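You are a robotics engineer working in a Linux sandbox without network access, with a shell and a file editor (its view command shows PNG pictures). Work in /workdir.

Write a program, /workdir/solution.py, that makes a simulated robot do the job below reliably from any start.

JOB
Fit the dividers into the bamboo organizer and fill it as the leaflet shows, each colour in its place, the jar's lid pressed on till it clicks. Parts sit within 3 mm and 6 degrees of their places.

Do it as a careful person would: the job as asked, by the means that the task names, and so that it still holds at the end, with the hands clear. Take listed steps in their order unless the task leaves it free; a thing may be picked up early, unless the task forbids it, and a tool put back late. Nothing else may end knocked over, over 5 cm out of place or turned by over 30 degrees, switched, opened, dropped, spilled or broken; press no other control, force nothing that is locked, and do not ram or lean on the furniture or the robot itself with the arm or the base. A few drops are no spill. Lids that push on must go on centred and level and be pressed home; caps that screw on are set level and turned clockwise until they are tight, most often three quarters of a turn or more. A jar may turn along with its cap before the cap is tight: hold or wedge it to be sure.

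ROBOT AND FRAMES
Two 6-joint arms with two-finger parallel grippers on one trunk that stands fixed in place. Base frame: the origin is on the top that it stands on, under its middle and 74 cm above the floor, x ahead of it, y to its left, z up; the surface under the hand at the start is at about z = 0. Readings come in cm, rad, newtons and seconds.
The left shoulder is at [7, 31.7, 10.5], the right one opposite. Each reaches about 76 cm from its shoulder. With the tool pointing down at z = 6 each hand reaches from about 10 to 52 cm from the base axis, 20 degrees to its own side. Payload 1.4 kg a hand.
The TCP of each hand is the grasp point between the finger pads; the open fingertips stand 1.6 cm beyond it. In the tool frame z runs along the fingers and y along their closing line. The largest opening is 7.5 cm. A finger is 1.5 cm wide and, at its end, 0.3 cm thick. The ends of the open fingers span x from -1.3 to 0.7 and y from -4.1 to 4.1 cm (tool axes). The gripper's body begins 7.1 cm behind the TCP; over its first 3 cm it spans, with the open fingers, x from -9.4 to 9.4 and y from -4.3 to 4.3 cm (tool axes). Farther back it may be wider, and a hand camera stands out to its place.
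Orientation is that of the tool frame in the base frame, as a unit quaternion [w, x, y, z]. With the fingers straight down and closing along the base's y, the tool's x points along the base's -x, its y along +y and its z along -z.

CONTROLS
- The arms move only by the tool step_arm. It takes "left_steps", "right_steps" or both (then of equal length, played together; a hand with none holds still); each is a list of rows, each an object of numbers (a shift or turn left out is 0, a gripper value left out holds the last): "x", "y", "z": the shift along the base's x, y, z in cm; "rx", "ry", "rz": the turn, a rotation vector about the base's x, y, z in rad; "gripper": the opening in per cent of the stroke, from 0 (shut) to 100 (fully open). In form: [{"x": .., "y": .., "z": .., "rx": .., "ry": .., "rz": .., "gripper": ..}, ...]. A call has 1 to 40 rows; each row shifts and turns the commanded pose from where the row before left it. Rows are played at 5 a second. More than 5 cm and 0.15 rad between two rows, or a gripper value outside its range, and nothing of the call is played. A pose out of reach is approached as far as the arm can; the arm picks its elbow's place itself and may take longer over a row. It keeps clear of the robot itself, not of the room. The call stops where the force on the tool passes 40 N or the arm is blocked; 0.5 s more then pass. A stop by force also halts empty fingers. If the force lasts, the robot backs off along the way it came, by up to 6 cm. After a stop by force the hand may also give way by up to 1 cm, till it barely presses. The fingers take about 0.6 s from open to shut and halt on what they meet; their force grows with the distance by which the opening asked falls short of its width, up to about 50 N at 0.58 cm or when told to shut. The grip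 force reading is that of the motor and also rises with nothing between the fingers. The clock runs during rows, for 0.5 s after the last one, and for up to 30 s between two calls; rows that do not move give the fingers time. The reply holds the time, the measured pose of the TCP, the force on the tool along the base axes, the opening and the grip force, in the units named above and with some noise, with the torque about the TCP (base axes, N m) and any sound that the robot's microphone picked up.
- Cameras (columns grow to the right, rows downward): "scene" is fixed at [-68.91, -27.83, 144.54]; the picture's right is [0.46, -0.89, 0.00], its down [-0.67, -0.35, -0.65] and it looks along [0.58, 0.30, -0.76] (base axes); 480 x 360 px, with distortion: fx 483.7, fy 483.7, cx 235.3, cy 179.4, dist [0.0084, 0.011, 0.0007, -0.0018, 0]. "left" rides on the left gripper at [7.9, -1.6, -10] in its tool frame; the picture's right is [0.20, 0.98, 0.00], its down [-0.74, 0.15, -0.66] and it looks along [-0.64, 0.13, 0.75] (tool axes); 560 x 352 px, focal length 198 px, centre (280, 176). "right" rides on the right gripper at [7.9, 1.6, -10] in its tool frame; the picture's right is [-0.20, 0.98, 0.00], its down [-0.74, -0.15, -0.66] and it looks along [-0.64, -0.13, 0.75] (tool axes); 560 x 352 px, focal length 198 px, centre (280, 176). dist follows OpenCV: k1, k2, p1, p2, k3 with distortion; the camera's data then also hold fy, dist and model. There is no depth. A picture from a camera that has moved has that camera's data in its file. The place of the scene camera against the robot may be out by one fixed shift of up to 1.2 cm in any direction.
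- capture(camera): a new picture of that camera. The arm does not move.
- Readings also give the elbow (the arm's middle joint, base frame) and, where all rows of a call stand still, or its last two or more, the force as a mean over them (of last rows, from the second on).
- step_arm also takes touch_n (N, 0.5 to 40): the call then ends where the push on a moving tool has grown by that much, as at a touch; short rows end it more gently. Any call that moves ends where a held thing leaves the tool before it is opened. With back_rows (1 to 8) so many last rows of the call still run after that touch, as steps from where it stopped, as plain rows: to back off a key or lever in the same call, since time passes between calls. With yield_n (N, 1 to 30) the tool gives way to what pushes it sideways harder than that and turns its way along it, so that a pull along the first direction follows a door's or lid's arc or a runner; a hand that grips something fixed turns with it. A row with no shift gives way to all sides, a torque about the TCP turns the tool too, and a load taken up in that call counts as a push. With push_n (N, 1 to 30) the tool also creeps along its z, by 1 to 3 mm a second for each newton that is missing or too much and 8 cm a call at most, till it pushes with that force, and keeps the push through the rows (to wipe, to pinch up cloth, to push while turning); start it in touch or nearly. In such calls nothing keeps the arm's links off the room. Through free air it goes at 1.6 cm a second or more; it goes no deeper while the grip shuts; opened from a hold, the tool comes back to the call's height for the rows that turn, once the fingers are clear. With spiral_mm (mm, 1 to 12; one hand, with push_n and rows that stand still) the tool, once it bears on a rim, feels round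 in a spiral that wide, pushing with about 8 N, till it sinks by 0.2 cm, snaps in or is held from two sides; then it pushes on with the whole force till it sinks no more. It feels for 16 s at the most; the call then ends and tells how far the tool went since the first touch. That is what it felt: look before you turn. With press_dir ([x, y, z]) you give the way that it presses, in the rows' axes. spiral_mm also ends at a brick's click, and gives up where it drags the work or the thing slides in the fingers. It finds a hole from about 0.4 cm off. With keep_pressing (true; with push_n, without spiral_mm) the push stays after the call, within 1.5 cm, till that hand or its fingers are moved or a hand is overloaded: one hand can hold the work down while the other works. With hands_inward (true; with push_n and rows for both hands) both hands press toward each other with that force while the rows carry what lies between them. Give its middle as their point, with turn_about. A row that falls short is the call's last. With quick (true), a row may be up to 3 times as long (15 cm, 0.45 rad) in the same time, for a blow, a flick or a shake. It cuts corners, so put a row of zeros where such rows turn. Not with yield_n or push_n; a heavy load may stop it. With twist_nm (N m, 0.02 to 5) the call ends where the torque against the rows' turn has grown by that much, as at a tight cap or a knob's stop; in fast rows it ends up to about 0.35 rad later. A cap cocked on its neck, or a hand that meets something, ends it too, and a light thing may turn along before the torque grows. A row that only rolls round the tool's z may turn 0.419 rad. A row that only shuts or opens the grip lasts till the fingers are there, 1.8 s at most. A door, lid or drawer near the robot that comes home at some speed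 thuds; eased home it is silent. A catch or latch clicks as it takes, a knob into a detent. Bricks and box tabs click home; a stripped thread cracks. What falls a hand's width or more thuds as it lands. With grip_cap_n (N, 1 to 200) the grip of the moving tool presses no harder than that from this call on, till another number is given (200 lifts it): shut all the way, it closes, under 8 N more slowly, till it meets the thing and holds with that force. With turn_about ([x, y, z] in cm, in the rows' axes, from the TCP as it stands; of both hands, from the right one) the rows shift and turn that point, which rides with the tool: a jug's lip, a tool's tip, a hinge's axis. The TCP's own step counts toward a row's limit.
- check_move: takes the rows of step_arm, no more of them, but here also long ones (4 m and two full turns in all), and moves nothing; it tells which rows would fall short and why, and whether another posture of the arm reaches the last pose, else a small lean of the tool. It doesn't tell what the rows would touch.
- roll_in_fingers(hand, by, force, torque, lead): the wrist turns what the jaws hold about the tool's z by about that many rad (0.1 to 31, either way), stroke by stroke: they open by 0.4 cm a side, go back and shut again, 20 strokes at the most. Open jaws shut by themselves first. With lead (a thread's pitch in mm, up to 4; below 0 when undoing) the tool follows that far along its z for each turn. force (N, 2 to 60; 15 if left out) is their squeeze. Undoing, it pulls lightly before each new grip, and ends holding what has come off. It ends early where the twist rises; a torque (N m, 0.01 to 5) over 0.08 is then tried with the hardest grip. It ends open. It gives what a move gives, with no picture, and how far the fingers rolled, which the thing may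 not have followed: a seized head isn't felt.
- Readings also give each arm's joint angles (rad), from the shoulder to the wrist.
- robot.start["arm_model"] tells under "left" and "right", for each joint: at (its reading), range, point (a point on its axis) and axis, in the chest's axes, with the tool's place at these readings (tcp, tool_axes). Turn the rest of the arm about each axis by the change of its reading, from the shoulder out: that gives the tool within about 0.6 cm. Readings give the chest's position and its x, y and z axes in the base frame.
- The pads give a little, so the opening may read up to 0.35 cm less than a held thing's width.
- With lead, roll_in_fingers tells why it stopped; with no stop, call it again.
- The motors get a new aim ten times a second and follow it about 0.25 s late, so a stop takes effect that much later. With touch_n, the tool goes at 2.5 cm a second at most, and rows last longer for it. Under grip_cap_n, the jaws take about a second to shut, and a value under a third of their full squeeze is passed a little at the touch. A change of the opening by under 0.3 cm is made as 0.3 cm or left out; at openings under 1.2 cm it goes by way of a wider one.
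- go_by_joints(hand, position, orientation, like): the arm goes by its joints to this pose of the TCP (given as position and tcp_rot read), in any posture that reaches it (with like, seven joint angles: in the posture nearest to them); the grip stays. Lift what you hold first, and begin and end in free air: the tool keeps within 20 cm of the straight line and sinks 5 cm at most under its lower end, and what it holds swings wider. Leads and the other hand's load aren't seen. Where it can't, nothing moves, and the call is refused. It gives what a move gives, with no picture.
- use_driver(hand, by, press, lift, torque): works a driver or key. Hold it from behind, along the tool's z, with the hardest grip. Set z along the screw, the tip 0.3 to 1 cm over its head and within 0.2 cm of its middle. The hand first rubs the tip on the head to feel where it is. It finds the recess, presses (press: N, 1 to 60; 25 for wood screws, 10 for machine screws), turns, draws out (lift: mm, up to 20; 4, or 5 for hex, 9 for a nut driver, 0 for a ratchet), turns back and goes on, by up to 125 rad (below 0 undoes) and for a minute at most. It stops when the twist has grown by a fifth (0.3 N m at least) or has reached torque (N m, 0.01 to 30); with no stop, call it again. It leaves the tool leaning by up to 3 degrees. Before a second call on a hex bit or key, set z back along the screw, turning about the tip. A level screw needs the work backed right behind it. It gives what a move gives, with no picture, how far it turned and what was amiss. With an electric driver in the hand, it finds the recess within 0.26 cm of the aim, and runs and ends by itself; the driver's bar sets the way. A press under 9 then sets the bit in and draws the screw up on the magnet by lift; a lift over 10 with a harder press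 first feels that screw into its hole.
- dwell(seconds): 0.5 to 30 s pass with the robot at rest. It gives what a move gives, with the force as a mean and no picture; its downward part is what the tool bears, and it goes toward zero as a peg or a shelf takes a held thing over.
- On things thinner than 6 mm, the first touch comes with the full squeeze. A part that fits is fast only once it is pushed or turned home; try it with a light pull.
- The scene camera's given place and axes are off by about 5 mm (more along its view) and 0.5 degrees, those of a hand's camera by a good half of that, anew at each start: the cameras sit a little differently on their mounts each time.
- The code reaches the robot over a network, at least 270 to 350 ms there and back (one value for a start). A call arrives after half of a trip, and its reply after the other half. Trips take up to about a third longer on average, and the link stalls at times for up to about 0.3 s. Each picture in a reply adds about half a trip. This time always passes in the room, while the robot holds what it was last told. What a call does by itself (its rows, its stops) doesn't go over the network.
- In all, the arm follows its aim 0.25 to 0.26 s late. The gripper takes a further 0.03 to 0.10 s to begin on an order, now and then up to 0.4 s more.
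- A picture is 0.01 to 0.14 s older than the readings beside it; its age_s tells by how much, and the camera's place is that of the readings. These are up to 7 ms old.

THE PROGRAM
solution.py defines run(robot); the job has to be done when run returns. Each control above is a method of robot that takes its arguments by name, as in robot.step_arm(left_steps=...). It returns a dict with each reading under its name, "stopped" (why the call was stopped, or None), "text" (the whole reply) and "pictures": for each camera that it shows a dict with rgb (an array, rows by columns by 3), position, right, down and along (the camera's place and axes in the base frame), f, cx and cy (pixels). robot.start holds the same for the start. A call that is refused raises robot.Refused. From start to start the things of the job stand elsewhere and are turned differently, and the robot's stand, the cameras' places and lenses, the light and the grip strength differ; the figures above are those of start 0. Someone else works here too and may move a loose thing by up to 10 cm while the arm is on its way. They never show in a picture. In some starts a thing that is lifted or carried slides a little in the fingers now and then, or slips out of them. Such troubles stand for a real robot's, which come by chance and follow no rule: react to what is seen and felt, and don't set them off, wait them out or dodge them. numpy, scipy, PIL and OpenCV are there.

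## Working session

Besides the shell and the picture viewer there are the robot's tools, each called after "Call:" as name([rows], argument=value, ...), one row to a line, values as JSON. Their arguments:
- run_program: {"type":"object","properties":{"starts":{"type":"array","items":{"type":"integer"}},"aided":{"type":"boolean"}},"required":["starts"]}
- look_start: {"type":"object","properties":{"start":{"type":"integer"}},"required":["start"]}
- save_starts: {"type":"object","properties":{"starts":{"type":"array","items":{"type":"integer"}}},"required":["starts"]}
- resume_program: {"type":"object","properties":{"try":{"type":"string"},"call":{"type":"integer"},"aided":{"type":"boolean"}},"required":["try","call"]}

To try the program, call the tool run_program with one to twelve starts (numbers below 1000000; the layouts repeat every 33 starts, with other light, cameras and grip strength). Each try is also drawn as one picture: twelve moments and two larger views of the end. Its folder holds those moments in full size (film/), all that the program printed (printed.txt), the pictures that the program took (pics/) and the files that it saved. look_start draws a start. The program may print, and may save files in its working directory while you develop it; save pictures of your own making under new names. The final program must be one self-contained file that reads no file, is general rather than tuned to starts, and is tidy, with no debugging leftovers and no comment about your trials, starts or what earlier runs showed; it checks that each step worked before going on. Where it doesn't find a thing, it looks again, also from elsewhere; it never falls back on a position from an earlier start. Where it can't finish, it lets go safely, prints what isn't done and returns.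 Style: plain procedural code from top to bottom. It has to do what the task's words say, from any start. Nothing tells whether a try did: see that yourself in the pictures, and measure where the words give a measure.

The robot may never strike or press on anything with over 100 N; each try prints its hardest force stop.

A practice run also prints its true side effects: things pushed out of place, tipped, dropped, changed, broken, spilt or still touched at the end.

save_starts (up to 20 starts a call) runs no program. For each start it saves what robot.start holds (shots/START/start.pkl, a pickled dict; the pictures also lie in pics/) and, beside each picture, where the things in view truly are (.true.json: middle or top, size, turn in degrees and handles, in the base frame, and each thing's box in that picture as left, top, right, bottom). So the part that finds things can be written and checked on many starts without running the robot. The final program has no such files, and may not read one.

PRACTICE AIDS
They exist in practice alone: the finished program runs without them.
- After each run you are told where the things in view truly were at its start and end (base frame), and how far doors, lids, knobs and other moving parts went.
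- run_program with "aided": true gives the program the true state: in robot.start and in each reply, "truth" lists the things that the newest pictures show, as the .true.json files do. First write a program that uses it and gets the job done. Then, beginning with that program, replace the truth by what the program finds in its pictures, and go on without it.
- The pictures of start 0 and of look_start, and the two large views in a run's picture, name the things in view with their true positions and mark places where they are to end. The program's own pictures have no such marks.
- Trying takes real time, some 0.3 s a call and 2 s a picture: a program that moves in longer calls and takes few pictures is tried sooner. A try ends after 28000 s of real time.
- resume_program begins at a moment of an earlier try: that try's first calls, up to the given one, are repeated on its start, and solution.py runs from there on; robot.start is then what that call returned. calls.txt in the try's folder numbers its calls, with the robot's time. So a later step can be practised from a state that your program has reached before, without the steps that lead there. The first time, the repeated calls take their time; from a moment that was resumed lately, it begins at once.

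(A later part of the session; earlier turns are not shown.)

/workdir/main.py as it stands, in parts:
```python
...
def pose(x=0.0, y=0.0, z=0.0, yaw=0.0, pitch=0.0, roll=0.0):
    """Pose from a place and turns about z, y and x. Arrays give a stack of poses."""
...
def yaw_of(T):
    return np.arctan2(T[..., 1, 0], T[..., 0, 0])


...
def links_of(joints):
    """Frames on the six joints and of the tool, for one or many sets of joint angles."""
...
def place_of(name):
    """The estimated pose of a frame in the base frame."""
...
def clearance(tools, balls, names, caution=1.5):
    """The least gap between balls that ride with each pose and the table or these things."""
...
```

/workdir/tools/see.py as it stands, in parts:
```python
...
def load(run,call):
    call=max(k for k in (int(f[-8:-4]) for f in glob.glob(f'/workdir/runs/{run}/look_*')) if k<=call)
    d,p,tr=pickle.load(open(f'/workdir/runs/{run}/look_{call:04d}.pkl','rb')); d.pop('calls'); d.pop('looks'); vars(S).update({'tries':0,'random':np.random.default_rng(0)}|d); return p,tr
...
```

View /workdir/v/a.png

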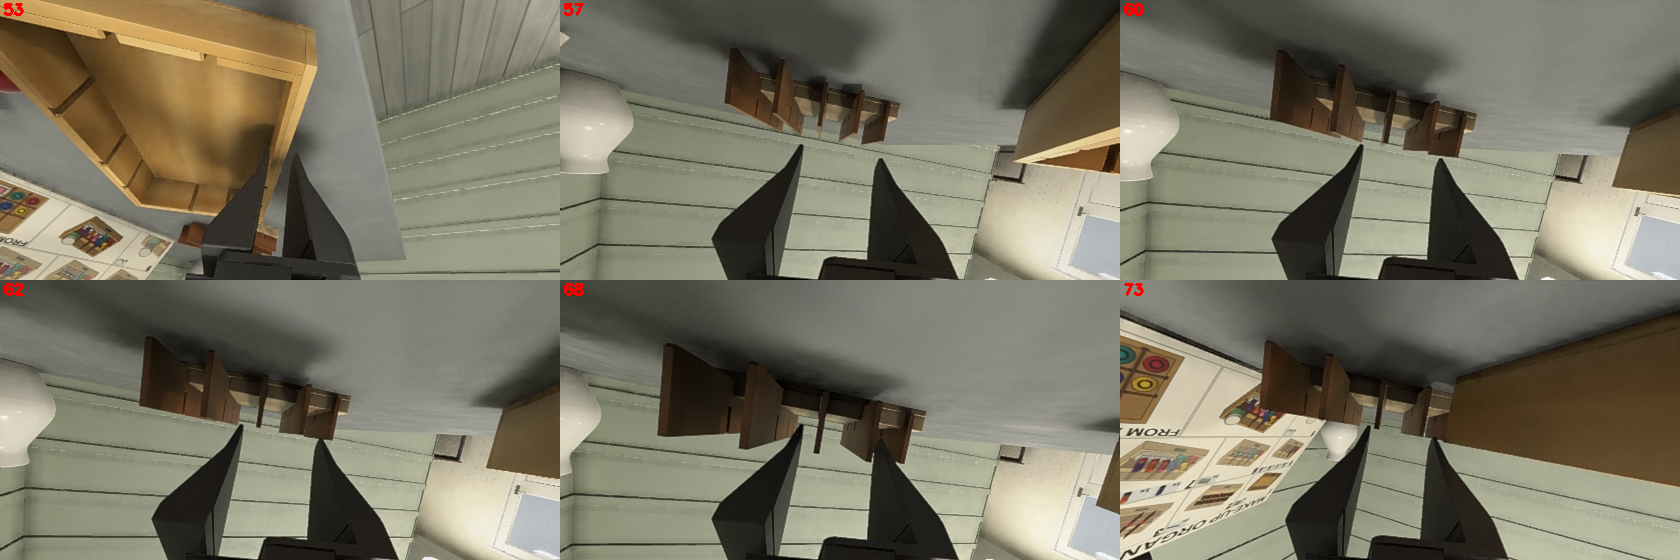

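```bash
cd /workdir/tools; export OMP_NUM_THREADS=1 OPENBLAS_NUM_THREADS=1; grep -n -E "TRUE moved|handle|way " ../runs/031_start74/log.txt | head -12 | cut -c1-160;  grep -n -E "TRUE moved|handle|way " ../runs/031_start80/log.txt | head -12| cut -c1-160; python3 - <<'E'
from see import *
def show(run,calls,name,tn):
  for c in calls:
    p,tr=load(run,c)
    t=[x for x in tr if x['name']==tn]
    H=M.place_of('hand')
    out=[]
    for back in (0,3.6):
        T=H@M.pose(z=back)
        g=[round(float(M.clearance(T[None],b[None],[name])[0]),1) for b in M.HAND_BALLS]
        out.append(g)
    print(run,c,t[0]['centre'] if t else None,'est',np.round(M.place_of(name)[:3,3],1),'hand',np.round(H[:3,3],1),np.round(H[:3,2],2)); print('   ',out[0]);print('   ',out[1])
show('031_start82',[73],'orange lipstick','orange lipstick')
E
```

```text
6:  36 way organizer 435.532088461971 r51 az-31 h46 -> r46 az-14 h-57
7:  36 handle organizer [30.   39.    1.42] [ 0.46 -7.7   3.74] tilt 32
9:  52 TRUE moved bamboo organizer [50.4  4.   2.3] -> [55.1 14.8  2.3] tilt 0
10:  52 way organizer 276.76709922085666 r51 az-17 h-37 -> r47 az-13 h-49
11:  52 handle organizer [9.   9.   0.88] [10.5   0.29  3.85] tilt 16
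13:  70 TRUE moved bamboo organizer [55.1 14.8  2.3] -> [52.3 19.3  2.3] tilt 0
14:  70 way organizer 0.0 r47 az-13 h-48 -> r47 az-13 h-48
15:  70 way rack 438.02345913202464 r76 az-24 h17 -> r54 az-39 h17
16:  70 handle rack [18.   37.   18.53] [10.41  5.    4.19] tilt 56
18:  90 TRUE moved lipstick stand [30.1 -7.8  2.7] -> [28.6 -7.8  2.7] tilt 0
19:  90 way rack 452.05738926939694 r66 az-31 h26 -> r54 az-39 h14
20:  90 handle rack [21.   21.    4.03] [ 0.64 -1.7   4.19] tilt 56
10:  36 way organizer 411.62478224380675 r48 az-34 h29 -> r44 az-40 h-28
11:  36 handle organizer [21.   21.    0.86] [ 0.29 -7.7   3.85] tilt 16
13:  52 TRUE moved bamboo organizer [45.8  4.   2.3] -> [40.4  2.4  2.3] tilt 0
14:  52 TRUE moved leaflet [ 43.5 -19.8  13.3] -> [ 43.  -21.3  13.3] tilt 0
15:  52 way organizer 6.182391976514069 r44 az-40 h-27 -> r43 az-40 h-33
16:  52 way rack 448.44682459366106 r74 az-22 h37 -> r56 az-19 h8
17:  52 handle rack [20.   29.   13.53] [ 2.67 -5.2   4.19] tilt 56
19:  69 TRUE moved bamboo organizer [40.4  2.4  2.3] -> [39.7  2.5  2.3] tilt 0
20:  69 way rack 108.3214617501686 r62 az-20 h22 -> r57 az-19 h4
21:  69 handle rack [9.   9.   3.21] [ 0.56 -1.7   4.17] tilt 44
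23:  85 way rack 2.7935869062854364 r57 az-19 h5 -> r57 az-19 h-1
031_start82 73 [32.7, 13.7, 1.0] est [36.4 11.7  0. ] hand [50.   7.1  5.9] [ 0.74 -0.38 -0.55]
    [2.0, 2.0, 2.0, 2.0, 2.0, 2.0, 2.0, 2.0, 2.0, 0.3, -2.6, 2.0, 2.0, 2.0, 2.0]
    [2.0, 2.0, 2.0, 2.0, 2.0, 2.0, 2.0, 2.0, 2.0, 2.0, 0.2, 2.0, 2.0, 2.0, 2.0]
```

```bash
cd /workdir/tools; export OMP_NUM_THREADS=1 OPENBLAS_NUM_THREADS=1; sed -n 68,92p ../runs/031_start74/calls.txt | tr '\n' ';' ; echo; ls ../runs/031_start74/look_00[6-9]*; python3 - <<'E'
from see import *
import glob
def show(run,calls,name,tn):
  for c in calls:
    p,tr=load(run,c)
    t=[x for x in tr if x['name']==tn]
    H=M.place_of('hand')
    out=[]
    for back in (0,3.6):
        T=H@M.pose(z=back)
        g=[round(float(M.clearance(T[None],b[None],[name],0)[0]),1) for b in M.HAND_BALLS]
        out.append(g)
    print(run,c,(t[0]['centre'],t[0]['yaw']) if t else None,'est',np.round(M.place_of(name)[:3,3],1),round(np.degrees(M.yaw_of(M.place_of(name)))),'hand',np.round(H[:3,3],1),np.round(H[:3,2],2), 'joints',np.round(S.joints,2)); print('   ',out[0]);print('   ',out[1])
    print('   elbow/wrist',[np.round((M.place_of('base')@L)[:3,3],1).tolist() for L in M.links_of(S.joints)])
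show('031_start74',[70,74,77,79,81,83,85,90],'stand','lipstick stand')
show('031_start80',[36,48,52],'leaflet','leaflet')
E
```

```text
68 105.7 s step_arm;69 108.0 s step_arm;70 108.3 s capture;71 111.5 s step_arm;72 112.0 s check_move;73 117.4 s step_arm;74 117.8 s capture;75 118.6 s check_move;76 120.5 s step_arm;77 120.8 s capture;78 122.4 s step_arm;79 122.7 s capture;80 125.3 s step_arm;81 125.6 s capture;82 127.4 s step_arm;83 128.4 s step_arm;84 129.4 s step_arm;85 130.5 s step_arm;86 137.1 s step_arm;87 141.9 s step_arm;88 143.6 s step_arm;89 145.6 s step_arm;90 146.0 s capture;91 148.6 s step_arm;92 149.0 s check_move;
../runs/031_start74/look_0061.pkl
../runs/031_start74/look_0064.pkl
../runs/031_start74/look_0070.pkl
../runs/031_start74/look_0074.pkl
../runs/031_start74/look_0077.pkl
../runs/031_start74/look_0079.pkl
../runs/031_start74/look_0081.pkl
../runs/031_start74/look_0090.pkl
../runs/031_start74/look_0094.pkl
../runs/031_start74/look_0097.pkl
../runs/031_start74/look_0099.pkl
031_start74 70 ([30.1, -7.8, 2.7], 165.0) est [29.8 -7.9  0. ] 165 hand [46.  27.9  6.9] [ 0.24  0.13 -0.96] joints [0.05 0.45 1.49 0.98 1.71 0.51]
    [2.0, 2.0, 2.0, 2.0, 2.0, 2.0, 2.0, 2.0, 2.0, 2.0, 2.0, 2.0, 2.0, 2.0, 2.0]
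    [2.0, 2.0, 2.0, 2.0, 2.0, 2.0, 2.0, 2.0, 2.0, 2.0, 2.0, 2.0, 2.0, 2.0, 2.0]
   elbow/wrist [[5.6, 30.3, 10.8], [7.6, 30.2, 10.8], [18.8, 29.5, 34.7], [43.8, 28.1, 31.7], [45.4, 28.0, 24.5], [45.4, 28.0, 24.5], [45.6, 28.2, 7.3]]
031_start74 74 ([30.1, -7.8, 2.7], 165.0) est [29.8 -7.9  0. ] 165 hand [59.1 -2.7  8.1] [ 0.8  -0.23 -0.55] joints [0.59 0.79 1.19 0.22 1.83 0.26]
    [2.0, 2.0, 2.0, 2.0, 2.0, 2.0, 2.0, 2.0, 2.0, 2.0, 2.0, 2.0, 2.0, 2.0, 2.0]
    [2.0, 2.0, 2.0, 2.0, 2.0, 2.0, 2.0, 2.0, 2.0, 2.0, 2.0, 2.0, 2.0, 2.0, 2.0]
   elbow/wrist [[5.6, 30.3, 10.8], [7.3, 29.2, 10.8], [22.6, 18.6, 29.6], [43.2, 4.6, 25.7], [48.1, 1.2, 21.4], [48.1, 1.2, 21.4], [59.0, -2.3, 8.5]]
031_start74 77 ([30.1, -7.8, 2.7], 165.0) est [29.8 -7.9  0. ] 165 hand [62.1 -3.6  6.4] [ 0.8  -0.24 -0.55] joints [0.58 0.96 0.95 0.28 1.81 0.25]
    [2.0, 2.0, 2.0, 2.0, 2.0, 2.0, 2.0, 2.0, 2.0, 2.0, 2.0, 2.0, 2.0, 2.0, 2.0]
    [2.0, 2.0, 2.0, 2.0, 2.0, 2.0, 2.0, 2.0, 2.0, 2.0, 1.3, 2.0, 2.0, 2.0, 2.0]
   elbow/wrist [[5.6, 30.3, 10.9], [7.2, 29.2, 10.9], [25.1, 17.3, 26.2], [46.1, 3.5, 24.1], [51.2, 0.2, 19.9], [51.2, 0.2, 19.9], [62.1, -3.4, 7.0]]
031_start74 79 ([30.1, -7.8, 2.7], 165.0) est [29.8 -7.9  0. ] 165 hand [62.1 -3.6  6.2] [ 0.8  -0.24 -0.55] joints [0.57 0.96 0.95 0.28 1.81 0.24]
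    [2.0, 2.0, 2.0, 2.0, 2.0, 2.0, 2.0, 2.0, 2.0, 2.0, 2.0, 2.0, 2.0, 2.0, 2.0]
    [2.0, 2.0, 2.0, 2.0, 2.0, 2.0, 2.0, 2.0, 2.0, 2.0, 1.1, 2.0, 2.0, 2.0, 2.0]
   elbow/wrist [[5.6, 30.3, 10.9], [7.3, 29.2, 10.9], [25.2, 17.4, 26.3], [46.2, 3.7, 24.0], [51.3, 0.4, 19.8], [51.3, 0.4, 19.8], [62.1, -3.1, 6.9]]
031_start74 81 ([30.1, -7.8, 2.7], 165.0) est [29.8 -7.9  0. ] 165 hand [65.  -4.4  4.4] [ 0.8  -0.24 -0.54] joints [0.56 1.16 0.64 0.38 1.8  0.23]
    [2.0, 2.0, 2.0, 2.0, 2.0, 2.0, 2.0, 2.0, 2.0, 2.0, 1.2, 2.0, 2.0, 2.0, 2.0]
    [2.0, 2.0, 2.0, 2.0, 2.0, 2.0, 2.0, 2.0, 2.0, 2.0, -0.7, 2.0, 2.0, 2.0, 2.0]
   elbow/wrist [[5.6, 30.3, 10.9], [7.3, 29.2, 10.9], [27.7, 16.3, 21.6], [49.0, 2.9, 22.1], [54.1, -0.4, 17.9], [54.1, -0.4, 17.9], [65.1, -3.9, 5.1]]
031_start74 83 ([30.1, -7.8, 2.7], 165.0) est [29.8 -7.9  0. ] 165 hand [65.  -4.4  4.4] [ 0.8  -0.24 -0.54] joints [0.56 1.16 0.64 0.38 1.8  0.23]
    [2.0, 2.0, 2.0, 2.0, 2.0, 2.0, 2.0, 2.0, 2.0, 2.0, 1.2, 2.0, 2.0, 2.0, 2.0]
    [2.0, 2.0, 2.0, 2.0, 2.0, 2.0, 2.0, 2.0, 2.0, 2.0, -0.7, 2.0, 2.0, 2.0, 2.0]
   elbow/wrist [[5.6, 30.3, 10.9], [7.3, 29.2, 10.9], [27.7, 16.3, 21.6], [49.0, 2.9, 22.1], [54.1, -0.4, 17.9], [54.1, -0.4, 17.9], [65.1, -3.9, 5.1]]
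031_start74 85 ([30.1, -7.8, 2.7], 165.0) est [29.8 -7.9  0. ] 165 hand [65.  -4.4  4.4] [ 0.8  -0.24 -0.54] joints [0.56 1.16 0.64 0.38 1.8  0.23]
    [2.0, 2.0, 2.0, 2.0, 2.0, 2.0, 2.0, 2.0, 2.0, 2.0, 1.2, 2.0, 2.0, 2.0, 2.0]
    [2.0, 2.0, 2.0, 2.0, 2.0, 2.0, 2.0, 2.0, 2.0, 2.0, -0.7, 2.0, 2.0, 2.0, 2.0]
   elbow/wrist [[5.6, 30.3, 10.9], [7.3, 29.2, 10.9], [27.7, 16.3, 21.6], [49.0, 2.9, 22.1], [54.1, -0.4, 17.9], [54.1, -0.4, 17.9], [65.1, -3.9, 5.1]]
031_start74 90 ([28.6, -7.8, 2.7], 167.0) est [29.8 -7.9  0. ] 165 hand [48.9 -7.5  6. ] [ 0.82 -0.19 -0.54] joints [0.81 0.64 1.51 0.09 2.06 0.43]
    [2.0, 2.0, 2.0, 2.0, 2.0, 2.0, 2.0, 2.0, 2.0, 2.0, -1.7, 2.0, 2.0, 2.0, 2.0]
    [2.0, 2.0, 2.0, 2.0, 2.0, 2.0, 2.0, 2.0, 2.0, 2.0, 0.2, 2.0, 2.0, 2.0, 2.0]
   elbow/wrist [[5.6, 30.3, 10.9], [6.9, 28.8, 10.9], [17.5, 17.3, 32.2], [33.8, -0.1, 23.9], [37.8, -4.3, 19.3], [37.8, -4.3, 19.3], [49.0, -7.1, 6.5]]
031_start80 36 ([43.5, -19.8, 13.3], 173.0) est [43.7 -8.4  0. ] -98 hand [32.9  3.  12.9] [ 0.37 -0.38 -0.85] joints [ 0.78  0.04  1.81  0.68  1.55 -0.  ]
    [2.0, 2.0, 2.0, 2.0, 2.0, 2.0, 2.0, 2.0, 2.0, 2.0, 2.0, 2.0, 2.0, 2.0, 2.0]
    [2.0, 2.0, 2.0, 2.0, 2.0, 2.0, 2.0, 2.0, 2.0, 2.0, 2.0, 2.0, 2.0, 2.0, 2.0]
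   elbow/wrist [[6.9, 29.8, 10.5], [8.3, 28.4, 10.5], [8.7, 27.4, 36.8], [26.5, 9.6, 35.9], [29.6, 6.7, 29.9], [29.6, 6.7, 29.9], [33.7, 2.5, 13.7]]
031_start80 48 ([43.5, -19.8, 13.3], 173.0) est [ 42.4 -15.5   0. ] -82 hand [45.8 10.9  3.9] [ 0.28 -0.02 -0.96] joints [0.44 0.56 1.42 0.85 1.66 0.35]
    [2.0, 2.0, 2.0, 2.0, 2.0, 2.0, 2.0, 2.0, 2.0, 2.0, 2.0, 2.0, 2.0, 2.0, 2.0]
    [2.0, 2.0, 2.0, 2.0, 2.0, 2.0, 2.0, 2.0, 2.0, 2.0, 2.0, 2.0, 2.0, 2.0, 2.0]
   elbow/wrist [[6.9, 29.8, 10.6], [8.7, 28.9, 10.6], [21.1, 22.7, 33.1], [43.6, 12.0, 28.9], [45.7, 11.1, 21.9], [45.7, 11.1, 21.9], [46.9, 10.7, 4.7]]
031_start80 52 ([43.0, -21.3, 13.3], 173.0) est [ 42.4 -15.5   0. ] -82 hand [46.3  5.8  6.9] [ 0.11 -0.25 -0.96] joints [ 0.53  0.69  1.09  1.08  1.4  -0.62]
    [2.0, 2.0, 2.0, 2.0, 2.0, 2.0, 2.0, 2.0, 2.0, 2.0, 2.0, 2.0, 2.0, 2.0, 2.0]
    [2.0, 2.0, 2.0, 2.0, 2.0, 2.0, 2.0, 2.0, 2.0, 2.0, 2.0, 2.0, 2.0, 2.0, 2.0]
   elbow/wrist [[6.9, 29.8, 10.6], [8.6, 28.8, 10.6], [22.8, 20.1, 31.1], [44.5, 7.2, 32.0], [46.4, 6.3, 24.9], [46.4, 6.3, 24.9], [47.4, 5.5, 7.7]]
```

```bash
cd /workdir; cat src/b_shapes.py; sed -n 1,175p src/a_math.py | grep -n "def \|^[A-Z_]* =" 
```

```text
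# ---------------------------------------------------------------- shapes

def solid(corners, colour):
    """A convex solid with its faces, and its edges as two ends and two face normals."""
    corners = np.array(corners, float)
    hull = ConvexHull(corners)
    normals = hull.equations[:, :3]
    edges = [[*corners[np.delete(triangle, k)], normals[face], normals[other]]
             for face, triangle in enumerate(hull.simplices)
             for k, other in enumerate(hull.neighbors[face])
             if other > face and normals[face] @ normals[other] < 0.9999]
    return dict(corners=corners, planes=np.unique(hull.equations.round(6), axis=0),
                edges=np.array(edges), colour=colour)


def box(xs, ys, zs, colour):
    return solid([(x, y, z) for x in xs for y in ys for z in zs], colour)


def drum(profile, colour, x=0.0, y=0.0):
    """A round solid from pairs of radius and height."""
    angles = np.arange(24) * 15 * DEG
    return solid([(x + 1.005 * r * np.cos(a), y + 1.005 * r * np.sin(a), z)
                  for r, z in profile for a in angles], colour)


def between(low, high, cuts, width):
    """The stretches from low to high that cuts of this width leave."""
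    ends = [low, *(cut + side * width / 2 for cut in sorted(cuts) for side in (-1, 1)), high]
    return list(zip(ends[::2], ends[1::2]))


def shape(parts):
    """Convex solids joined into one shape. Its skin is a set of points along its edges."""
    most = max(len(part['planes']) for part in parts)
    corners = np.vstack([part['corners'] for part in parts])
    low, high = corners.min(0), corners.max(0)
    edges = np.vstack([part['edges'] for part in parts])
    skin = np.vstack([np.linspace(a, b, int(3 * norm(b - a)) + 2) for a, b in edges[:, :2]])
    skin = skin[np.unique((skin / 0.8).round(), axis=0, return_index=True)[1]]
    return SimpleNamespace(
        planes=np.array([np.resize(part['planes'], (most, 4)) for part in parts]),
        colours=np.array([COLOUR_NAMES.index(part['colour']) for part in parts]),
        edges=edges, skin=skin, corners=corners, middle=(low + high) / 2, half=(high - low) / 2)


def organizer_shape():
    parts = [box((-10.4, 10.4), (-7.6, 7.6), (0, FLOOR), 'bamboo')]
    for side in (-1, 1):
        parts.append(box((-11, 11), (7.6 * side, 8.2 * side), (0, RIM), 'bamboo'))
        parts.append(box((10.4 * side, 11 * side), (-7.6, 7.6), (0, RIM), 'bamboo'))
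        for xs in between(-10.4, 10.4, GROOVES_X if side > 0 else GROOVES_X[:2], GROOVE):
            parts.append(box(xs, (7.2 * side, 7.6 * side), (FLOOR, RIM), 'bamboo'))
        for ys in between(-7.2, 7.2, GROOVES_Y, GROOVE):
            parts.append(box((10 * side, 10.4 * side), ys, (FLOOR, RIM), 'bamboo'))
    return shape(parts)


def divider_shape(length, notches, notched_on_top):
    whole, cut = ((0, 2), (2, 4)) if notched_on_top else ((2, 4), (0, 2))
    parts = [box((-length / 2, length / 2), (-0.2, 0.2), whole, 'brown')]
    parts += [box(xs, (-0.2, 0.2), cut, 'brown')
              for xs in between(-length / 2, length / 2, notches, NOTCH)]
    return shape(parts)


def rack_shape():
    return shape([box((-4.5, 4.5), (-8.2, 8.2), (0, SLOT_FLOOR), 'pale')] +
                 [box((-4.5, 4.5), ys, (SLOT_FLOOR, 1.7), 'pale')
                  for ys in between(-8.2, 8.2, SLOTS.values(), 0.6)])


def stand_shape():
    return shape([box((-5.4, 5.4), (-1.8, 1.8), (0, HOLE_FLOOR), 'white')] +
                 [box((-5.4, 5.4), (side * HOLE / 2, side * 1.8), (HOLE_FLOOR, 5.4), 'white')
                  for side in (-1, 1)] +
                 [box(xs, (-HOLE / 2, HOLE / 2), (HOLE_FLOOR, 5.4), 'white')
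                  for xs in between(-5.4, 5.4, (-HOLE_PITCH, 0, HOLE_PITCH), HOLE)])


def polish_shape(colour):
    return shape([drum([(1.55, 0), (1.62, 3.2), (0.88, 4.47)], colour),
                  drum([(0.92, 4.47), (0.77, 8)], colour)])


def lipstick_shape(colour):
    return shape([drum([(0.94, 0), (0.94, 2.4)], 'black'),
                  drum([(0.98, 2.4), (0.98, 7.13)], colour)])


def jar_shape():
    """The jar. The swabs in its mouth show as a pale patch without clear edges."""
    swabs = {**drum([(1.7, 6.9), (1.7, 7.01)], 'white'), 'edges': np.zeros((0, 4, 3))}
    return shape([drum([(2.5, 0), (2.5, 6.3)], 'green'), drum([(2.2, 6.3), (2.2, 7)], 'green'), swabs])


def finger_shape(side):
    """A finger, with its pad in the plane y = 0."""
    rings = [[(x, side * y, z) for x in (back, 0.72) for y in ys] for z, back, ys in
             [(1.42, -0.48, (0, 0.25)), (-1.23, -2.55, (0, 0.71)), (-6.6, -8.26, (0.69, 2.94))]]
    return shape([solid(rings[0] + rings[1], 'black'), solid(rings[1] + rings[2], 'black')])


# Mean and spread of each colour's redness, blueness and brightness against the table.
COLOURS = {
    'table': [(0.0, 0.0, -0.1), (0.03, 0.03, 0.28)],
    'white': [(0.02, -0.01, 0.4), (0.03, 0.04, 0.22)],
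    'black': [(0.0, 0.01, -1.4), (0.06, 0.06, 0.33)],
    'bamboo': [(0.26, -0.49, 0.0), (0.05, 0.08, 0.4)],
    'pale': [(0.16, -0.26, -0.1), (0.04, 0.06, 0.35)],
    'brown': [(0.39, -0.42, -0.6), (0.07, 0.1, 0.3)],
    'red': [(1.03, 0.06, -0.08), (0.22, 0.07, 0.33)],
    'teal': [(-0.78, 0.03, -0.25), (0.2, 0.05, 0.33)],
    'yellow': [(0.15, -1.05, 0.25), (0.06, 0.25, 0.33)],
    'blue': [(-0.25, 0.56, -0.12), (0.1, 0.12, 0.35)],
    'pink': [(0.56, 0.2, 0.2), (0.06, 0.06, 0.3)],
    'orange': [(0.7, -0.82, 0.2), (0.07, 0.17, 0.3)],
    'purple': [(0.38, 0.67, -0.18), (0.08, 0.13, 0.33)],
    'green': [(-0.26, -0.21, -0.15), (0.07, 0.06, 0.4)],
}
COLOUR_NAMES = list(COLOURS)
TABLE, WHITE, BLACK = 0, 1, 2
FLOOR, RIM, GROOVE, NOTCH, SLOT_FLOOR = 0.5, 4.6, 0.48, 0.5, 0.5
GROOVES_X, GROOVES_Y = (-5.8, -1.4, 4.4), (-3.0, 1.4)
HOLE, HOLE_PITCH, HOLE_FLOOR = 2.25, 3.4, 2.8
SLOTS = {'first long divider': 3.4, 'second long divider': 6.8, 'first cross divider': -3.4,
         'second cross divider': 0.0, 'short divider': -6.8}
FINGERS = ['finger -', 'finger +']
PADS = pose(-0.1, 0, 0.7)
ROBOT_PARTS = ['trunk', 'arm base', 'right hand']
DIVIDERS = list(SLOTS)
POLISHES = [colour + ' polish' for colour in ('red', 'teal', 'yellow', 'blue')]
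LIPSTICKS = [colour + ' lipstick' for colour in ('pink', 'orange', 'purple')]
LOOSE_IN_CELLS = [*POLISHES, 'stand', 'jar']

SHAPES = {
    'organizer': organizer_shape(),
    'rack': rack_shape(),
    **{name: divider_shape(20.6, GROOVES_X, True) for name in DIVIDERS[:2]},
    **{name: divider_shape(15.0, GROOVES_Y, False) for name in DIVIDERS[2:4]},
    'short divider': divider_shape(10.2, [-1.0], False),
    **{name: polish_shape(name.split()[0]) for name in POLISHES},
    **{name: lipstick_shape(name.split()[0]) for name in LIPSTICKS},
    'stand': stand_shape(),
    'jar': jar_shape(),
    'lid': shape([drum([(2.58, 0), (2.58, 1.38)], 'white')]),
    'leaflet': shape([solid([(x, y, z) for y in (-21, 21)
                             for x, z in ((0, 0), (14, 26.5), (19.3, 0))], 'white')]),
    'trunk': shape([drum([(6.5, 0), (6.5, 10)], 'black'), drum([(3.5, 10), (3.5, 60)], 'black')]),
    'arm base': shape([drum([(4.5, 0), (4.5, 13)], 'black')]),
    'right hand': shape([drum([(5, -2), (10, 6), (10, 30)], 'black')]),
    # The space from which the robot keeps its hand by itself.
    'body zone': shape([drum([(8, 0), (8, 7)], 'black', 4.8, 26.5), drum([(5, 0), (5, 17.5)], 'black', 6.9, 29.5),
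                        drum([(9, 0), (2, 46)], 'black', -3.7, -1.8)]),
    'finger -': finger_shape(-1),
    'finger +': finger_shape(1),
}
18:DEG = np.pi / 180
19:S = SimpleNamespace()
40:def pose(x=0.0, y=0.0, z=0.0, yaw=0.0, pitch=0.0, roll=0.0):
51:def tool_pose(x, y, z, heading, tilt):
56:def inverse(T):
60:def carry(T, points):
65:def from_twist(twist):
72:def to_twist(T):
76:def adjoint(T):
82:def difference(start, goal):
88:def shifted(T, step):
95:def raised(T, height):
99:def apart(start, goals):
104:def yaw_of(T):
108:def wrap(angle):
112:def norm(vectors):
116:def unit(vectors):
120:def combinations(*choices):
127:ARM_BASE = np.array([6.0, 30.0])
130:WRIST_IN_TOOL = np.array([-4.4, 0.0, -16.66, 1.0])
131:JOINT_RANGE = np.array([[-2.58, 3.01], [-1.53, 2.05], [0.42, 3.05],
135:def links_of(joints):
147:def joints_for(tools):
165:def room_of(joints):
172:def joint_screws(joints):
```

```bash
cd /workdir; cat src/e_seeing.py src/y_survey.py
```

```text
# ---------------------------------------------------------------- finding and following things

LOOSE_THINGS = ['organizer', 'rack', 'stand', 'jar', 'lid', *POLISHES, *LIPSTICKS]
WOOD = {COLOUR_NAMES.index(colour) for colour in ('bamboo', 'pale', 'brown')}


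def colour_of_table(pictures):
    """The commonest colour near the arm's base, where the pictures show mostly table."""
    pixels = np.vstack([picture['rgb'][:130:4, ::4].reshape(-1, 3) for picture in pictures]) + 6.0
    colour = np.median(pixels, 0)
    for tolerance in (0.3, 0.15, 0.08, 0.05):
        red, green, blue = np.log(pixels / colour).T
        alike = (np.maximum(abs(red - green), abs(blue - green)) < tolerance) & (abs(green) < 0.5)
        colour = np.median(pixels[alike], 0)
    return colour - 6


def recall(view):
    """Put the estimated hand where it was when the picture was taken."""
    note_reading(view.reading)
    view.clear = clear_of_hand(view, FINGERS)


def corners_of(names):
    """The corners of these things, in the first one's frame."""
    return np.vstack([carry(relative(name, names[0]), SHAPES[name].corners) for name in names])


def paint_outline(canvas, pixels, value):
    cv2.fillConvexPoly(canvas, cv2.convexHull(np.int32(pixels.clip(-3e3, 3e3) * 16)), value, shift=4)


def unexplained(view, names):
    """The part of the picture that neither the hand nor these things cover."""
    free = np.uint8(view.clear)
    for name in names:
        paint_outline(free, project(view, carry(relative(name, 'camera'), SHAPES[name].corners)), 0)
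    return cv2.erode(free, np.ones((3, 3)))


def blobs_of(view, names, explained):
    """The largest patches with the colours of these things that no other thing explains."""
    colours = {colour for name in names for colour in SHAPES[name].colours if colour > BLACK}
    colours |= WOOD if colours & WOOD else set()
    free = unexplained(view, [other for other in explained if colours & set(SHAPES[other].colours)
                              or other == 'leaflet' and colours & WOOD])
    mask = free * (view.likely[list(colours)].sum(0) > 0.5 * view.likely.sum(0) + 0.3)
    mask = cv2.morphologyEx(cv2.morphologyEx(mask, cv2.MORPH_OPEN, np.ones((3, 3))),
                            cv2.MORPH_CLOSE, np.ones((3, 3)))
    _, labels, stats, _ = cv2.connectedComponentsWithStats(mask)
    largest = [k + 1 for k in np.argsort(-stats[1:, cv2.CC_STAT_AREA])[:4]
               if stats[k + 1, cv2.CC_STAT_AREA] > 50]
    return [cv2.findNonZero(np.uint8(labels == k))[:, 0].astype(float) for k in largest], free


def best_draw(score, seeds, spread, stages):
    """Search at random for the values with the highest score, in ever narrower stages."""
    random = np.random.default_rng(0)
    for width, count in stages:
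        steps = random.normal(size=(count, len(spread))) * spread * width
        draws = np.vstack([seeds, np.resize(seeds, steps.shape) + steps])
        scores = score(draws)
        seeds = draws[np.argsort(-scores)[:count // 25]]
    return seeds[0], scores.max()


def match_blob(view, blob, free, corners):
    """The pose on the table whose outline best covers the blob, and how well it does."""
    scale = min(1.0, 50 / np.ptp(blob, axis=0).max())
    free = cv2.resize(free, None, fx=scale, fy=scale, interpolation=cv2.INTER_NEAREST)
    patch = np.zeros_like(free)
    paint_outline(patch, blob * scale, 1)
    patch &= free
    corners = corners[ConvexHull(corners).vertices]
    eye, ray = place_of('camera')[:3, 3], rays_through(view, blob.mean(0))
    middle = eye + ray * (corners[:, 2].mean() - eye[2]) / min(ray[2], -0.05)
    size = norm(corners[:, :2]).max()
    doubt = np.sqrt(uncertainty('camera')[3:, 3:].trace()) * norm(middle - eye) / 2

    def overlap(pixels):
        canvas = np.zeros_like(free)
        paint_outline(canvas, pixels * scale, 1)
        return cv2.countNonZero(canvas & patch) / cv2.countNonZero(canvas & free | patch)

    def score(draws):
        outlines = project(view, carry(inverse(place_of('camera')) @ pose(*draws.T), corners))
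        return np.array([overlap(pixels) for pixels in outlines]) - 0.01 * np.square(draws[:, 2] / doubt)

    best, match = best_draw(score, [[*middle[:2], 0, 0]], [size + 1, size + 1, doubt, 3],
                            [(0.4, 400), (0.2, 200), (0.08, 150), (0.03, 80)])
    return pose(*best * [1, 1, 0, 1]), match


def match_tops(view, name):
    """Poses on the table where the picture, redrawn from above, shows this white thing's top."""
    model, cell = SHAPES[name], 0.25
    top = 2 * model.half[2]
    grid = np.dstack(np.meshgrid(np.arange(-15, 70, cell), np.arange(-35, 65, cell), top))
    pixels = project(view, carry(inverse(place_of('camera')), grid))
    whiteness = view.features[..., 2] - 2 * abs(view.features[..., :2]).sum(-1)
    plan = sample(whiteness.clip(-0.8, 0.8) * view.clear, pixels)
    plan += np.random.default_rng(0).normal(0, 0.05, plan.shape).astype(np.float32)
    size = int(model.half.max() / cell) + 5
    patch = np.dstack(np.meshgrid(*[np.arange(-size, size + 1) * cell] * 2, top - 0.05))
    matches = []
    for yaw in np.arange(0, 180, 10 if name == 'stand' else 180) * DEG:
        points = carry(pose(yaw=-yaw), patch)
        heights = np.einsum('yxk,pfk->yxpf', points, model.planes[..., :3]) + model.planes[..., 3]
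        gap = heights.max(-1).min(-1)
        counts = (abs(points[..., :2]) < model.half[:2]).all(-1) if name == 'stand' else gap < 0.9
        match = cv2.matchTemplate(plan, np.float32(gap < 0), cv2.TM_CCOEFF_NORMED, mask=np.uint8(counts))
        for _ in range(3):
            _, score, _, (column, row) = cv2.minMaxLoc(match)
            matches.append((pose(*grid[row + size, column + size, :2], 0, yaw), score))
            cv2.circle(match, (column, row), size, 0, -1)
    return [match for match in matches if match[1] > 0.62]


def find_leaflet(views):
    """Find the leaflet as the sheet that covers most of the cream paper in the pictures."""
    across, up = combinations(np.linspace(-20.5, 20.5, 16), np.linspace(0.02, 0.98, 13))
    points = np.c_[14 * up, across, 26.5 * up]
    S.known = [name for name in S.known if name != 'leaflet']
    others = np.vstack([carry(place_of(name), SHAPES[name].middle + SHAPES[name].half * [(1, 1, 0), (1, -1, 0),
                                                                                         (-1, 1, 0), (-1, -1, 0)])
                        for name in S.known])
    cameras, votes = [], []
    for view in views:
        recall(view)
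        cameras.append(inverse(place_of('camera')))
        redness, _, brightness = cv2.split(view.features)
        overexposed = view.rgb[..., 0] > 248
        paper = np.minimum((redness - 0.015) / 0.03 + 9 * overexposed, brightness / 0.15).clip(-0.7, 1)
        paper = cv2.morphologyEx(np.float32(paper), cv2.MORPH_CLOSE, np.ones((9, 9)))
        votes.append(cv2.blur(paper * unexplained(view, S.known), (9, 9)))

    def score(draws):
        places, total = pose(*draws[:, :2].T, 0, draws[:, 2]), 0
        for view, camera, vote in zip(views, cameras, votes):
            poses = camera @ places
            seen = carry(poses, points)
            facing = (poses[:, :3, 3] * (poses[:, :3, :3] @ [0.88, 0, -0.47])).sum(-1).clip(0)
            total += facing * (sample(vote, project(view, seen)) / seen[..., 2].clip(22) ** 3).sum(1)
        inside = ([7, 21] - abs(carry(inverse(places), others)[..., :2] - [7, 0])).min(-1).max(-1)
        return total * np.exp(-0.1 * inside.clip(0))

    starts = about_base(*combinations(np.arange(25, 90, 5), np.arange(-80, 41, 6) * DEG, np.arange(-1.2, 1.3, 0.3)))
    best, match = best_draw(score, np.c_[starts[:, :2, 3], yaw_of(starts) + np.pi], [4, 4, 0.2],
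                            [(0.5, 2000), (0.7, 2000), (0.35, 800), (0.12, 400)])
    if match > 0.02:
        set_frame('leaflet', None, pose(*best[:2], 0, best[2]), EXACT)
        S.known.append('leaflet')
    TRACE('leaflet', best, match, None)


def find(view, name, bar=0.0):
    """Look anywhere on the table for a fit of a thing, with its riders, over the bar. Tells if there is one."""
    names = riding_with(name) if name in S.known or name != 'rack' else ['rack', *DIVIDERS]
    others = [other for other in S.known if other not in names]
    missed = bar or name in S.lost or name not in S.known
    if name in ('stand', 'lid'):
        matches = match_tops(view, name) if missed else []
    else:
        blobs, free = blobs_of(view, names, others if missed else S.known)
        corners = corners_of(names)[48 if name in LIPSTICKS else 0:]
        matches = [match_blob(view, blob, free, corners) for blob in blobs]
        matches = [match for match in matches if match[1] > 0.65]
    core = SHAPES[name].middle + SHAPES[name].half * np.vstack([np.eye(3), -np.eye(3)]) * 0.6
    matches = [(place, score) for place, score in matches if norm(place[:2, 3] - ARM_BASE) < 90 and
               clearance(place[None], np.c_[core, np.zeros(6)], others + ROBOT_PARTS, 0)[0] > 0]
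    frame = S.frames[name]
    before = frame.parent, frame.local, S.covariance.copy()
    places = [place for place, _ in sorted(matches, key=lambda match: -match[1])[:3]]
    if name == 'rack' and name not in S.known:
        places += [place @ pose(yaw=np.pi) for place in places]
    elif name in ('organizer', 'rack') and name in S.known:
        places = [place @ pose(yaw=np.pi * ((inverse(place) @ frame.local)[0, 0] < 0)) for place in places]
    fits = []
    for place in places:
        set_frame(name, None, place, EXACT)
        loosen_on_table(name, 0.8, 0.1)
        result = fit(view, names)
        TRACE(name, 0, result, place)
        boxy = name in ('stand', 'rack') or name == 'organizer' and name in S.known
        if agrees(result, 0.75) and result.quality > bar and (
                not boxy or result.creases > 0.6 and result.length > 8 * SHAPES[name].half.sum()):
            fits.append((result, place))
    if not fits:
        frame.parent, frame.local, S.covariance = before
        return False
    result, place = max(fits, key=lambda pair: pair[0].quality)
    set_frame(name, None, place, EXACT)
    loosen_on_table(name, 20, 1)
    update(name, 'camera', 0.1 * result.information, result.twist)
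    S.known += [other for other in names if other not in S.known]
    S.lost.discard(name)
    TRACE('found', name, before[1], None)
    return True


def turn_organizer_right(views, margin=1.0):
    """Tell the organizer's ends apart by which way round its grooves fit the pictures. Tells if it was wrong."""
    frame, found = S.frames['organizer'], []
    for _ in range(2):
        found.append(0)
        for view in views:
            recall(view)
            result = fit(view, ['organizer'])
            found[-1] += result.creases * result.length if result else 0
        frame.local = frame.local @ pose(yaw=np.pi)
    TRACE('flip', found, None, None)
    wrong = found[1] > margin * found[0]
    if wrong:
        set_frame('organizer', None, frame.local @ pose(yaw=np.pi), [0.2, 0.2, 0.005, 5e-4, 5e-4, 0.01])
    return wrong


def turn_lid_right(view):
    """Tell from close by which side up the lid lies. On its hollow side the rim is brighter than the inside."""
    place, angles = place_of('lid'), np.arange(36) * 10 * DEG
    rings = np.array([2.42, 2.05])[:, None, None] * np.c_[np.cos(angles), np.sin(angles), 0 * angles]
    pixels = project(view, carry(relative('lid', 'camera'), rings + [0, 0, 1.4 * (place[2, 2] > 0)]))
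    rim, inside = sample(view.features, pixels)[..., 2]
    close = norm(relative('lid', 'camera')[:3, 3]) < 23 and sample(view.clear, pixels).mean() > 0.9
    if close and place[2, 2] * np.sign(np.median(rim - inside) - 0.18) > 0.95:
        set_frame('lid', None, place @ pose(z=1.4, roll=np.pi), np.repeat([0.2, 0.01], 3))


def TRACE(*a):
    pass


def agrees(result, share=0.6):
    return result is not None and result.length >= 40 and result.share > share


def allow_for_moving(name):
    """Allow for a thing having slid in the fingers, in its slot or on the table."""
    if name == S.held:
        loosen(name, [0.4, 0.02, 0.4, 0.004, 0.07, 0.004], relative('hand', name) @ PADS)
    elif name in DIVIDERS and S.frames[name].parent:
        loosen(name, [0.5, 0.07, 0.5, 0.08 if S.frames[name].parent == 'rack' else 0.01, 0.06, 0.005])
    else:
        loosen_on_table(name, 0.7, 0.08)


def colour_cover(view, name, twist):
    """How many more pixels show a thing's own colour than not, where it would lie after this twist."""
    frame, local = S.frames[name], S.frames[name].local
    frame.local = local @ from_twist(twist)
    outline = np.zeros(view.clear.shape, np.uint8)
    paint_outline(outline, project(view, carry(relative(name, 'camera'), SHAPES[name].corners)), 1)
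    rows, columns = 2 * np.array(np.nonzero((outline * view.clear)[::2, ::2]))
    colours = cast(rays_through(view, np.c_[columns, rows]), [name])[1]
    frame.local, likely = local, view.likely[:, rows, columns]
    votes = 2 * likely[colours, np.arange(len(rows))] / (likely.sum(0) + 0.3) - 1
    return 4 * votes[colours > BLACK].sum()


def fit_if_moved(view, name, result):
    """A clearly better fit that allows for a thing having moved, or else the given one."""
    frame = S.frames[name]
    local, covariance = frame.local, S.covariance
    best, bar = (result, local, covariance), max(result.score + 2.4 if result else 0, 2.5)
    cover = colour_cover(view, name, EXACT) if name == S.held and name not in DIVIDERS else None
    for swing in np.arange(-48, 49, 8) * DEG if name == S.held and not agrees(result, 0.7) else [0]:
        frame.local, S.covariance = PADS @ pose(pitch=swing) @ inverse(PADS) @ local, covariance.copy()
        allow_for_moving(name)
        wider = fit(view, riding_with(name))
        if agrees(wider, 0.65) and wider.score > bar and (
                cover is None or colour_cover(view, name, wider.twist) >= cover):
            if wider.surprise > 12 and name != S.held:
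                loosen_on_table(name, 5, 0.5)
            best, bar = (wider, frame.local, S.covariance), wider.score
    result, frame.local, S.covariance = best
    return result


def follow(view, name):
    """Update a thing from the picture. If its place is seen to be empty, it counts as lost."""
    result = fit(view, riding_with(name))
    if name == S.held or agrees(result, -1) and (result.share < 0.75 or result.surprise > 20):
        result = fit_if_moved(view, name, result)
    # A box that has slid along its walls still fits in part.
    doubtful = name in ('organizer', 'rack') and result and result.length > 150 and result.quality < 1.5
    if doubtful and find(view, name, result.quality + 0.15):
        result = fit(view, riding_with(name))
    TRACE('follow', name, result, None)
    if agrees(result):
        update(name, 'camera', result.information, result.twist)
        view.seen.add(name)
        S.lost.discard(name)
    elif result and result.share < 0.4 and result.length > 70:
        S.lost.add(name)


def observe(view, closely=(), sought=LOOSE_THINGS):
    """Take in a picture: the camera's pose, the things that show, and those that moved."""
    recall(view)
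    view.seen = set()
    resting = [name for name in S.known if name not in {*S.lost, *riding_with('hand'), 'leaflet'}]
    result = fit(view, resting) if resting else None
    if agrees(result, 0.7) and result.surprise < 70:
        update(resting[0], 'camera', 0.1 * result.information, result.twist)
    for name in S.known:
        if S.frames[name].parent in (None, 'hand') and name != 'leaflet' or name in closely:
            follow(view, name)
    if 'lid' in view.seen.intersection(closely) and S.frames['lid'].parent is None:
        turn_lid_right(view)
    for name in sought:
        may_have_moved = name in POLISHES + LIPSTICKS + ['jar'] and S.frames[name].parent is None
        missed = name not in S.known or name in S.lost and name != S.held
        if name not in S.fallen and (missed or may_have_moved and name not in view.seen) and find(view, name):
            follow(view, name)


def fit_fingers(view):
    """Learn from the outline of the empty fingers how the camera sits on the hand."""
    view.clear = clear_of_hand(view, [])
    result = fit(view, FINGERS)
    if agrees(result, 0.7):
        update(FINGERS[0], 'camera', 0.3 * result.information, result.twist)
    TRACE('fingers', 0, result, S.frames['camera'].local)


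# ---------------------------------------------------------------- the survey

# Poses for looking round: radius and azimuth about the arm's base, height and tilt.
NEAR_LOOKS = [(27, 25, 17, 22), (27, -10, 17, 22), (23, -20, 15, 6), (27, -45, 17, 22), (23, -50, 15, 6),
              (22, -80, 15, 6), (16, -70, 14.5, 0), (16, -25, 14.5, 0), (23, 10, 15, 6)]
FAR_LOOKS = [(42, 12, 15, 30), (44, -14, 15, 34), (38, -35, 15, 22), (36, -58, 15, 22), (30, -78, 15, 15)]


def go_and_look_from(radius, azimuth, height, tilt):
    travel(around(radius, azimuth * DEG, height, tilt * DEG))
    return take_picture()


def missing():
    return [name for name in LOOSE_THINGS if name not in S.known or name in S.lost]


def survey():
    """Look over the table and find everything on it."""
    pictures = [go_and_look_from(*place) for place in NEAR_LOOKS]
    S.table_colour = colour_of_table(pictures)
    views = [make_view(pictures[k]) for k in (2, 8, 1, 0, 3, 4, 5, 7, 6)]
    for view in views[:3]:
        fit_fingers(view)
    for view in views[:5]:
        observe(view, sought=['organizer'])
    for place in FAR_LOOKS:
        if 'organizer' not in S.known:
            views.insert(0, make_view(go_and_look_from(*place)))
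            observe(views[0], sought=['organizer'])
    if 'organizer' not in S.known:
        raise NotFound('the organizer was not found')
    find_leaflet(views[:-2])
    turn_organizer_right(views[:4])
    for view in views:
        observe(view)
    note_reply(S.reply)
    radius, azimuth, _ = polar(place_of('organizer'))
    closer = [look_at(about_base(radius, azimuth + aside, 0)[:3, 3] + [0, 0, 3], azimuth + aside, tilt=28 * DEG)
              for aside in (8 * DEG, -8 * DEG)]
    turn_organizer_right(closer)
    if 'leaflet' in S.known:
        radius, azimuth, _ = polar(place_of('leaflet'))
        closer.append(look_at(about_base(min(radius - 6, 50), azimuth, 0)[:3, 3], azimuth, tilt=28 * DEG))
    find_leaflet(closer + views[:-2])
    for view in closer:
        observe(view)
    for place in FAR_LOOKS:
        if missing():
            observe(make_view(go_and_look_from(*place)))
    S.table = known_table()
```

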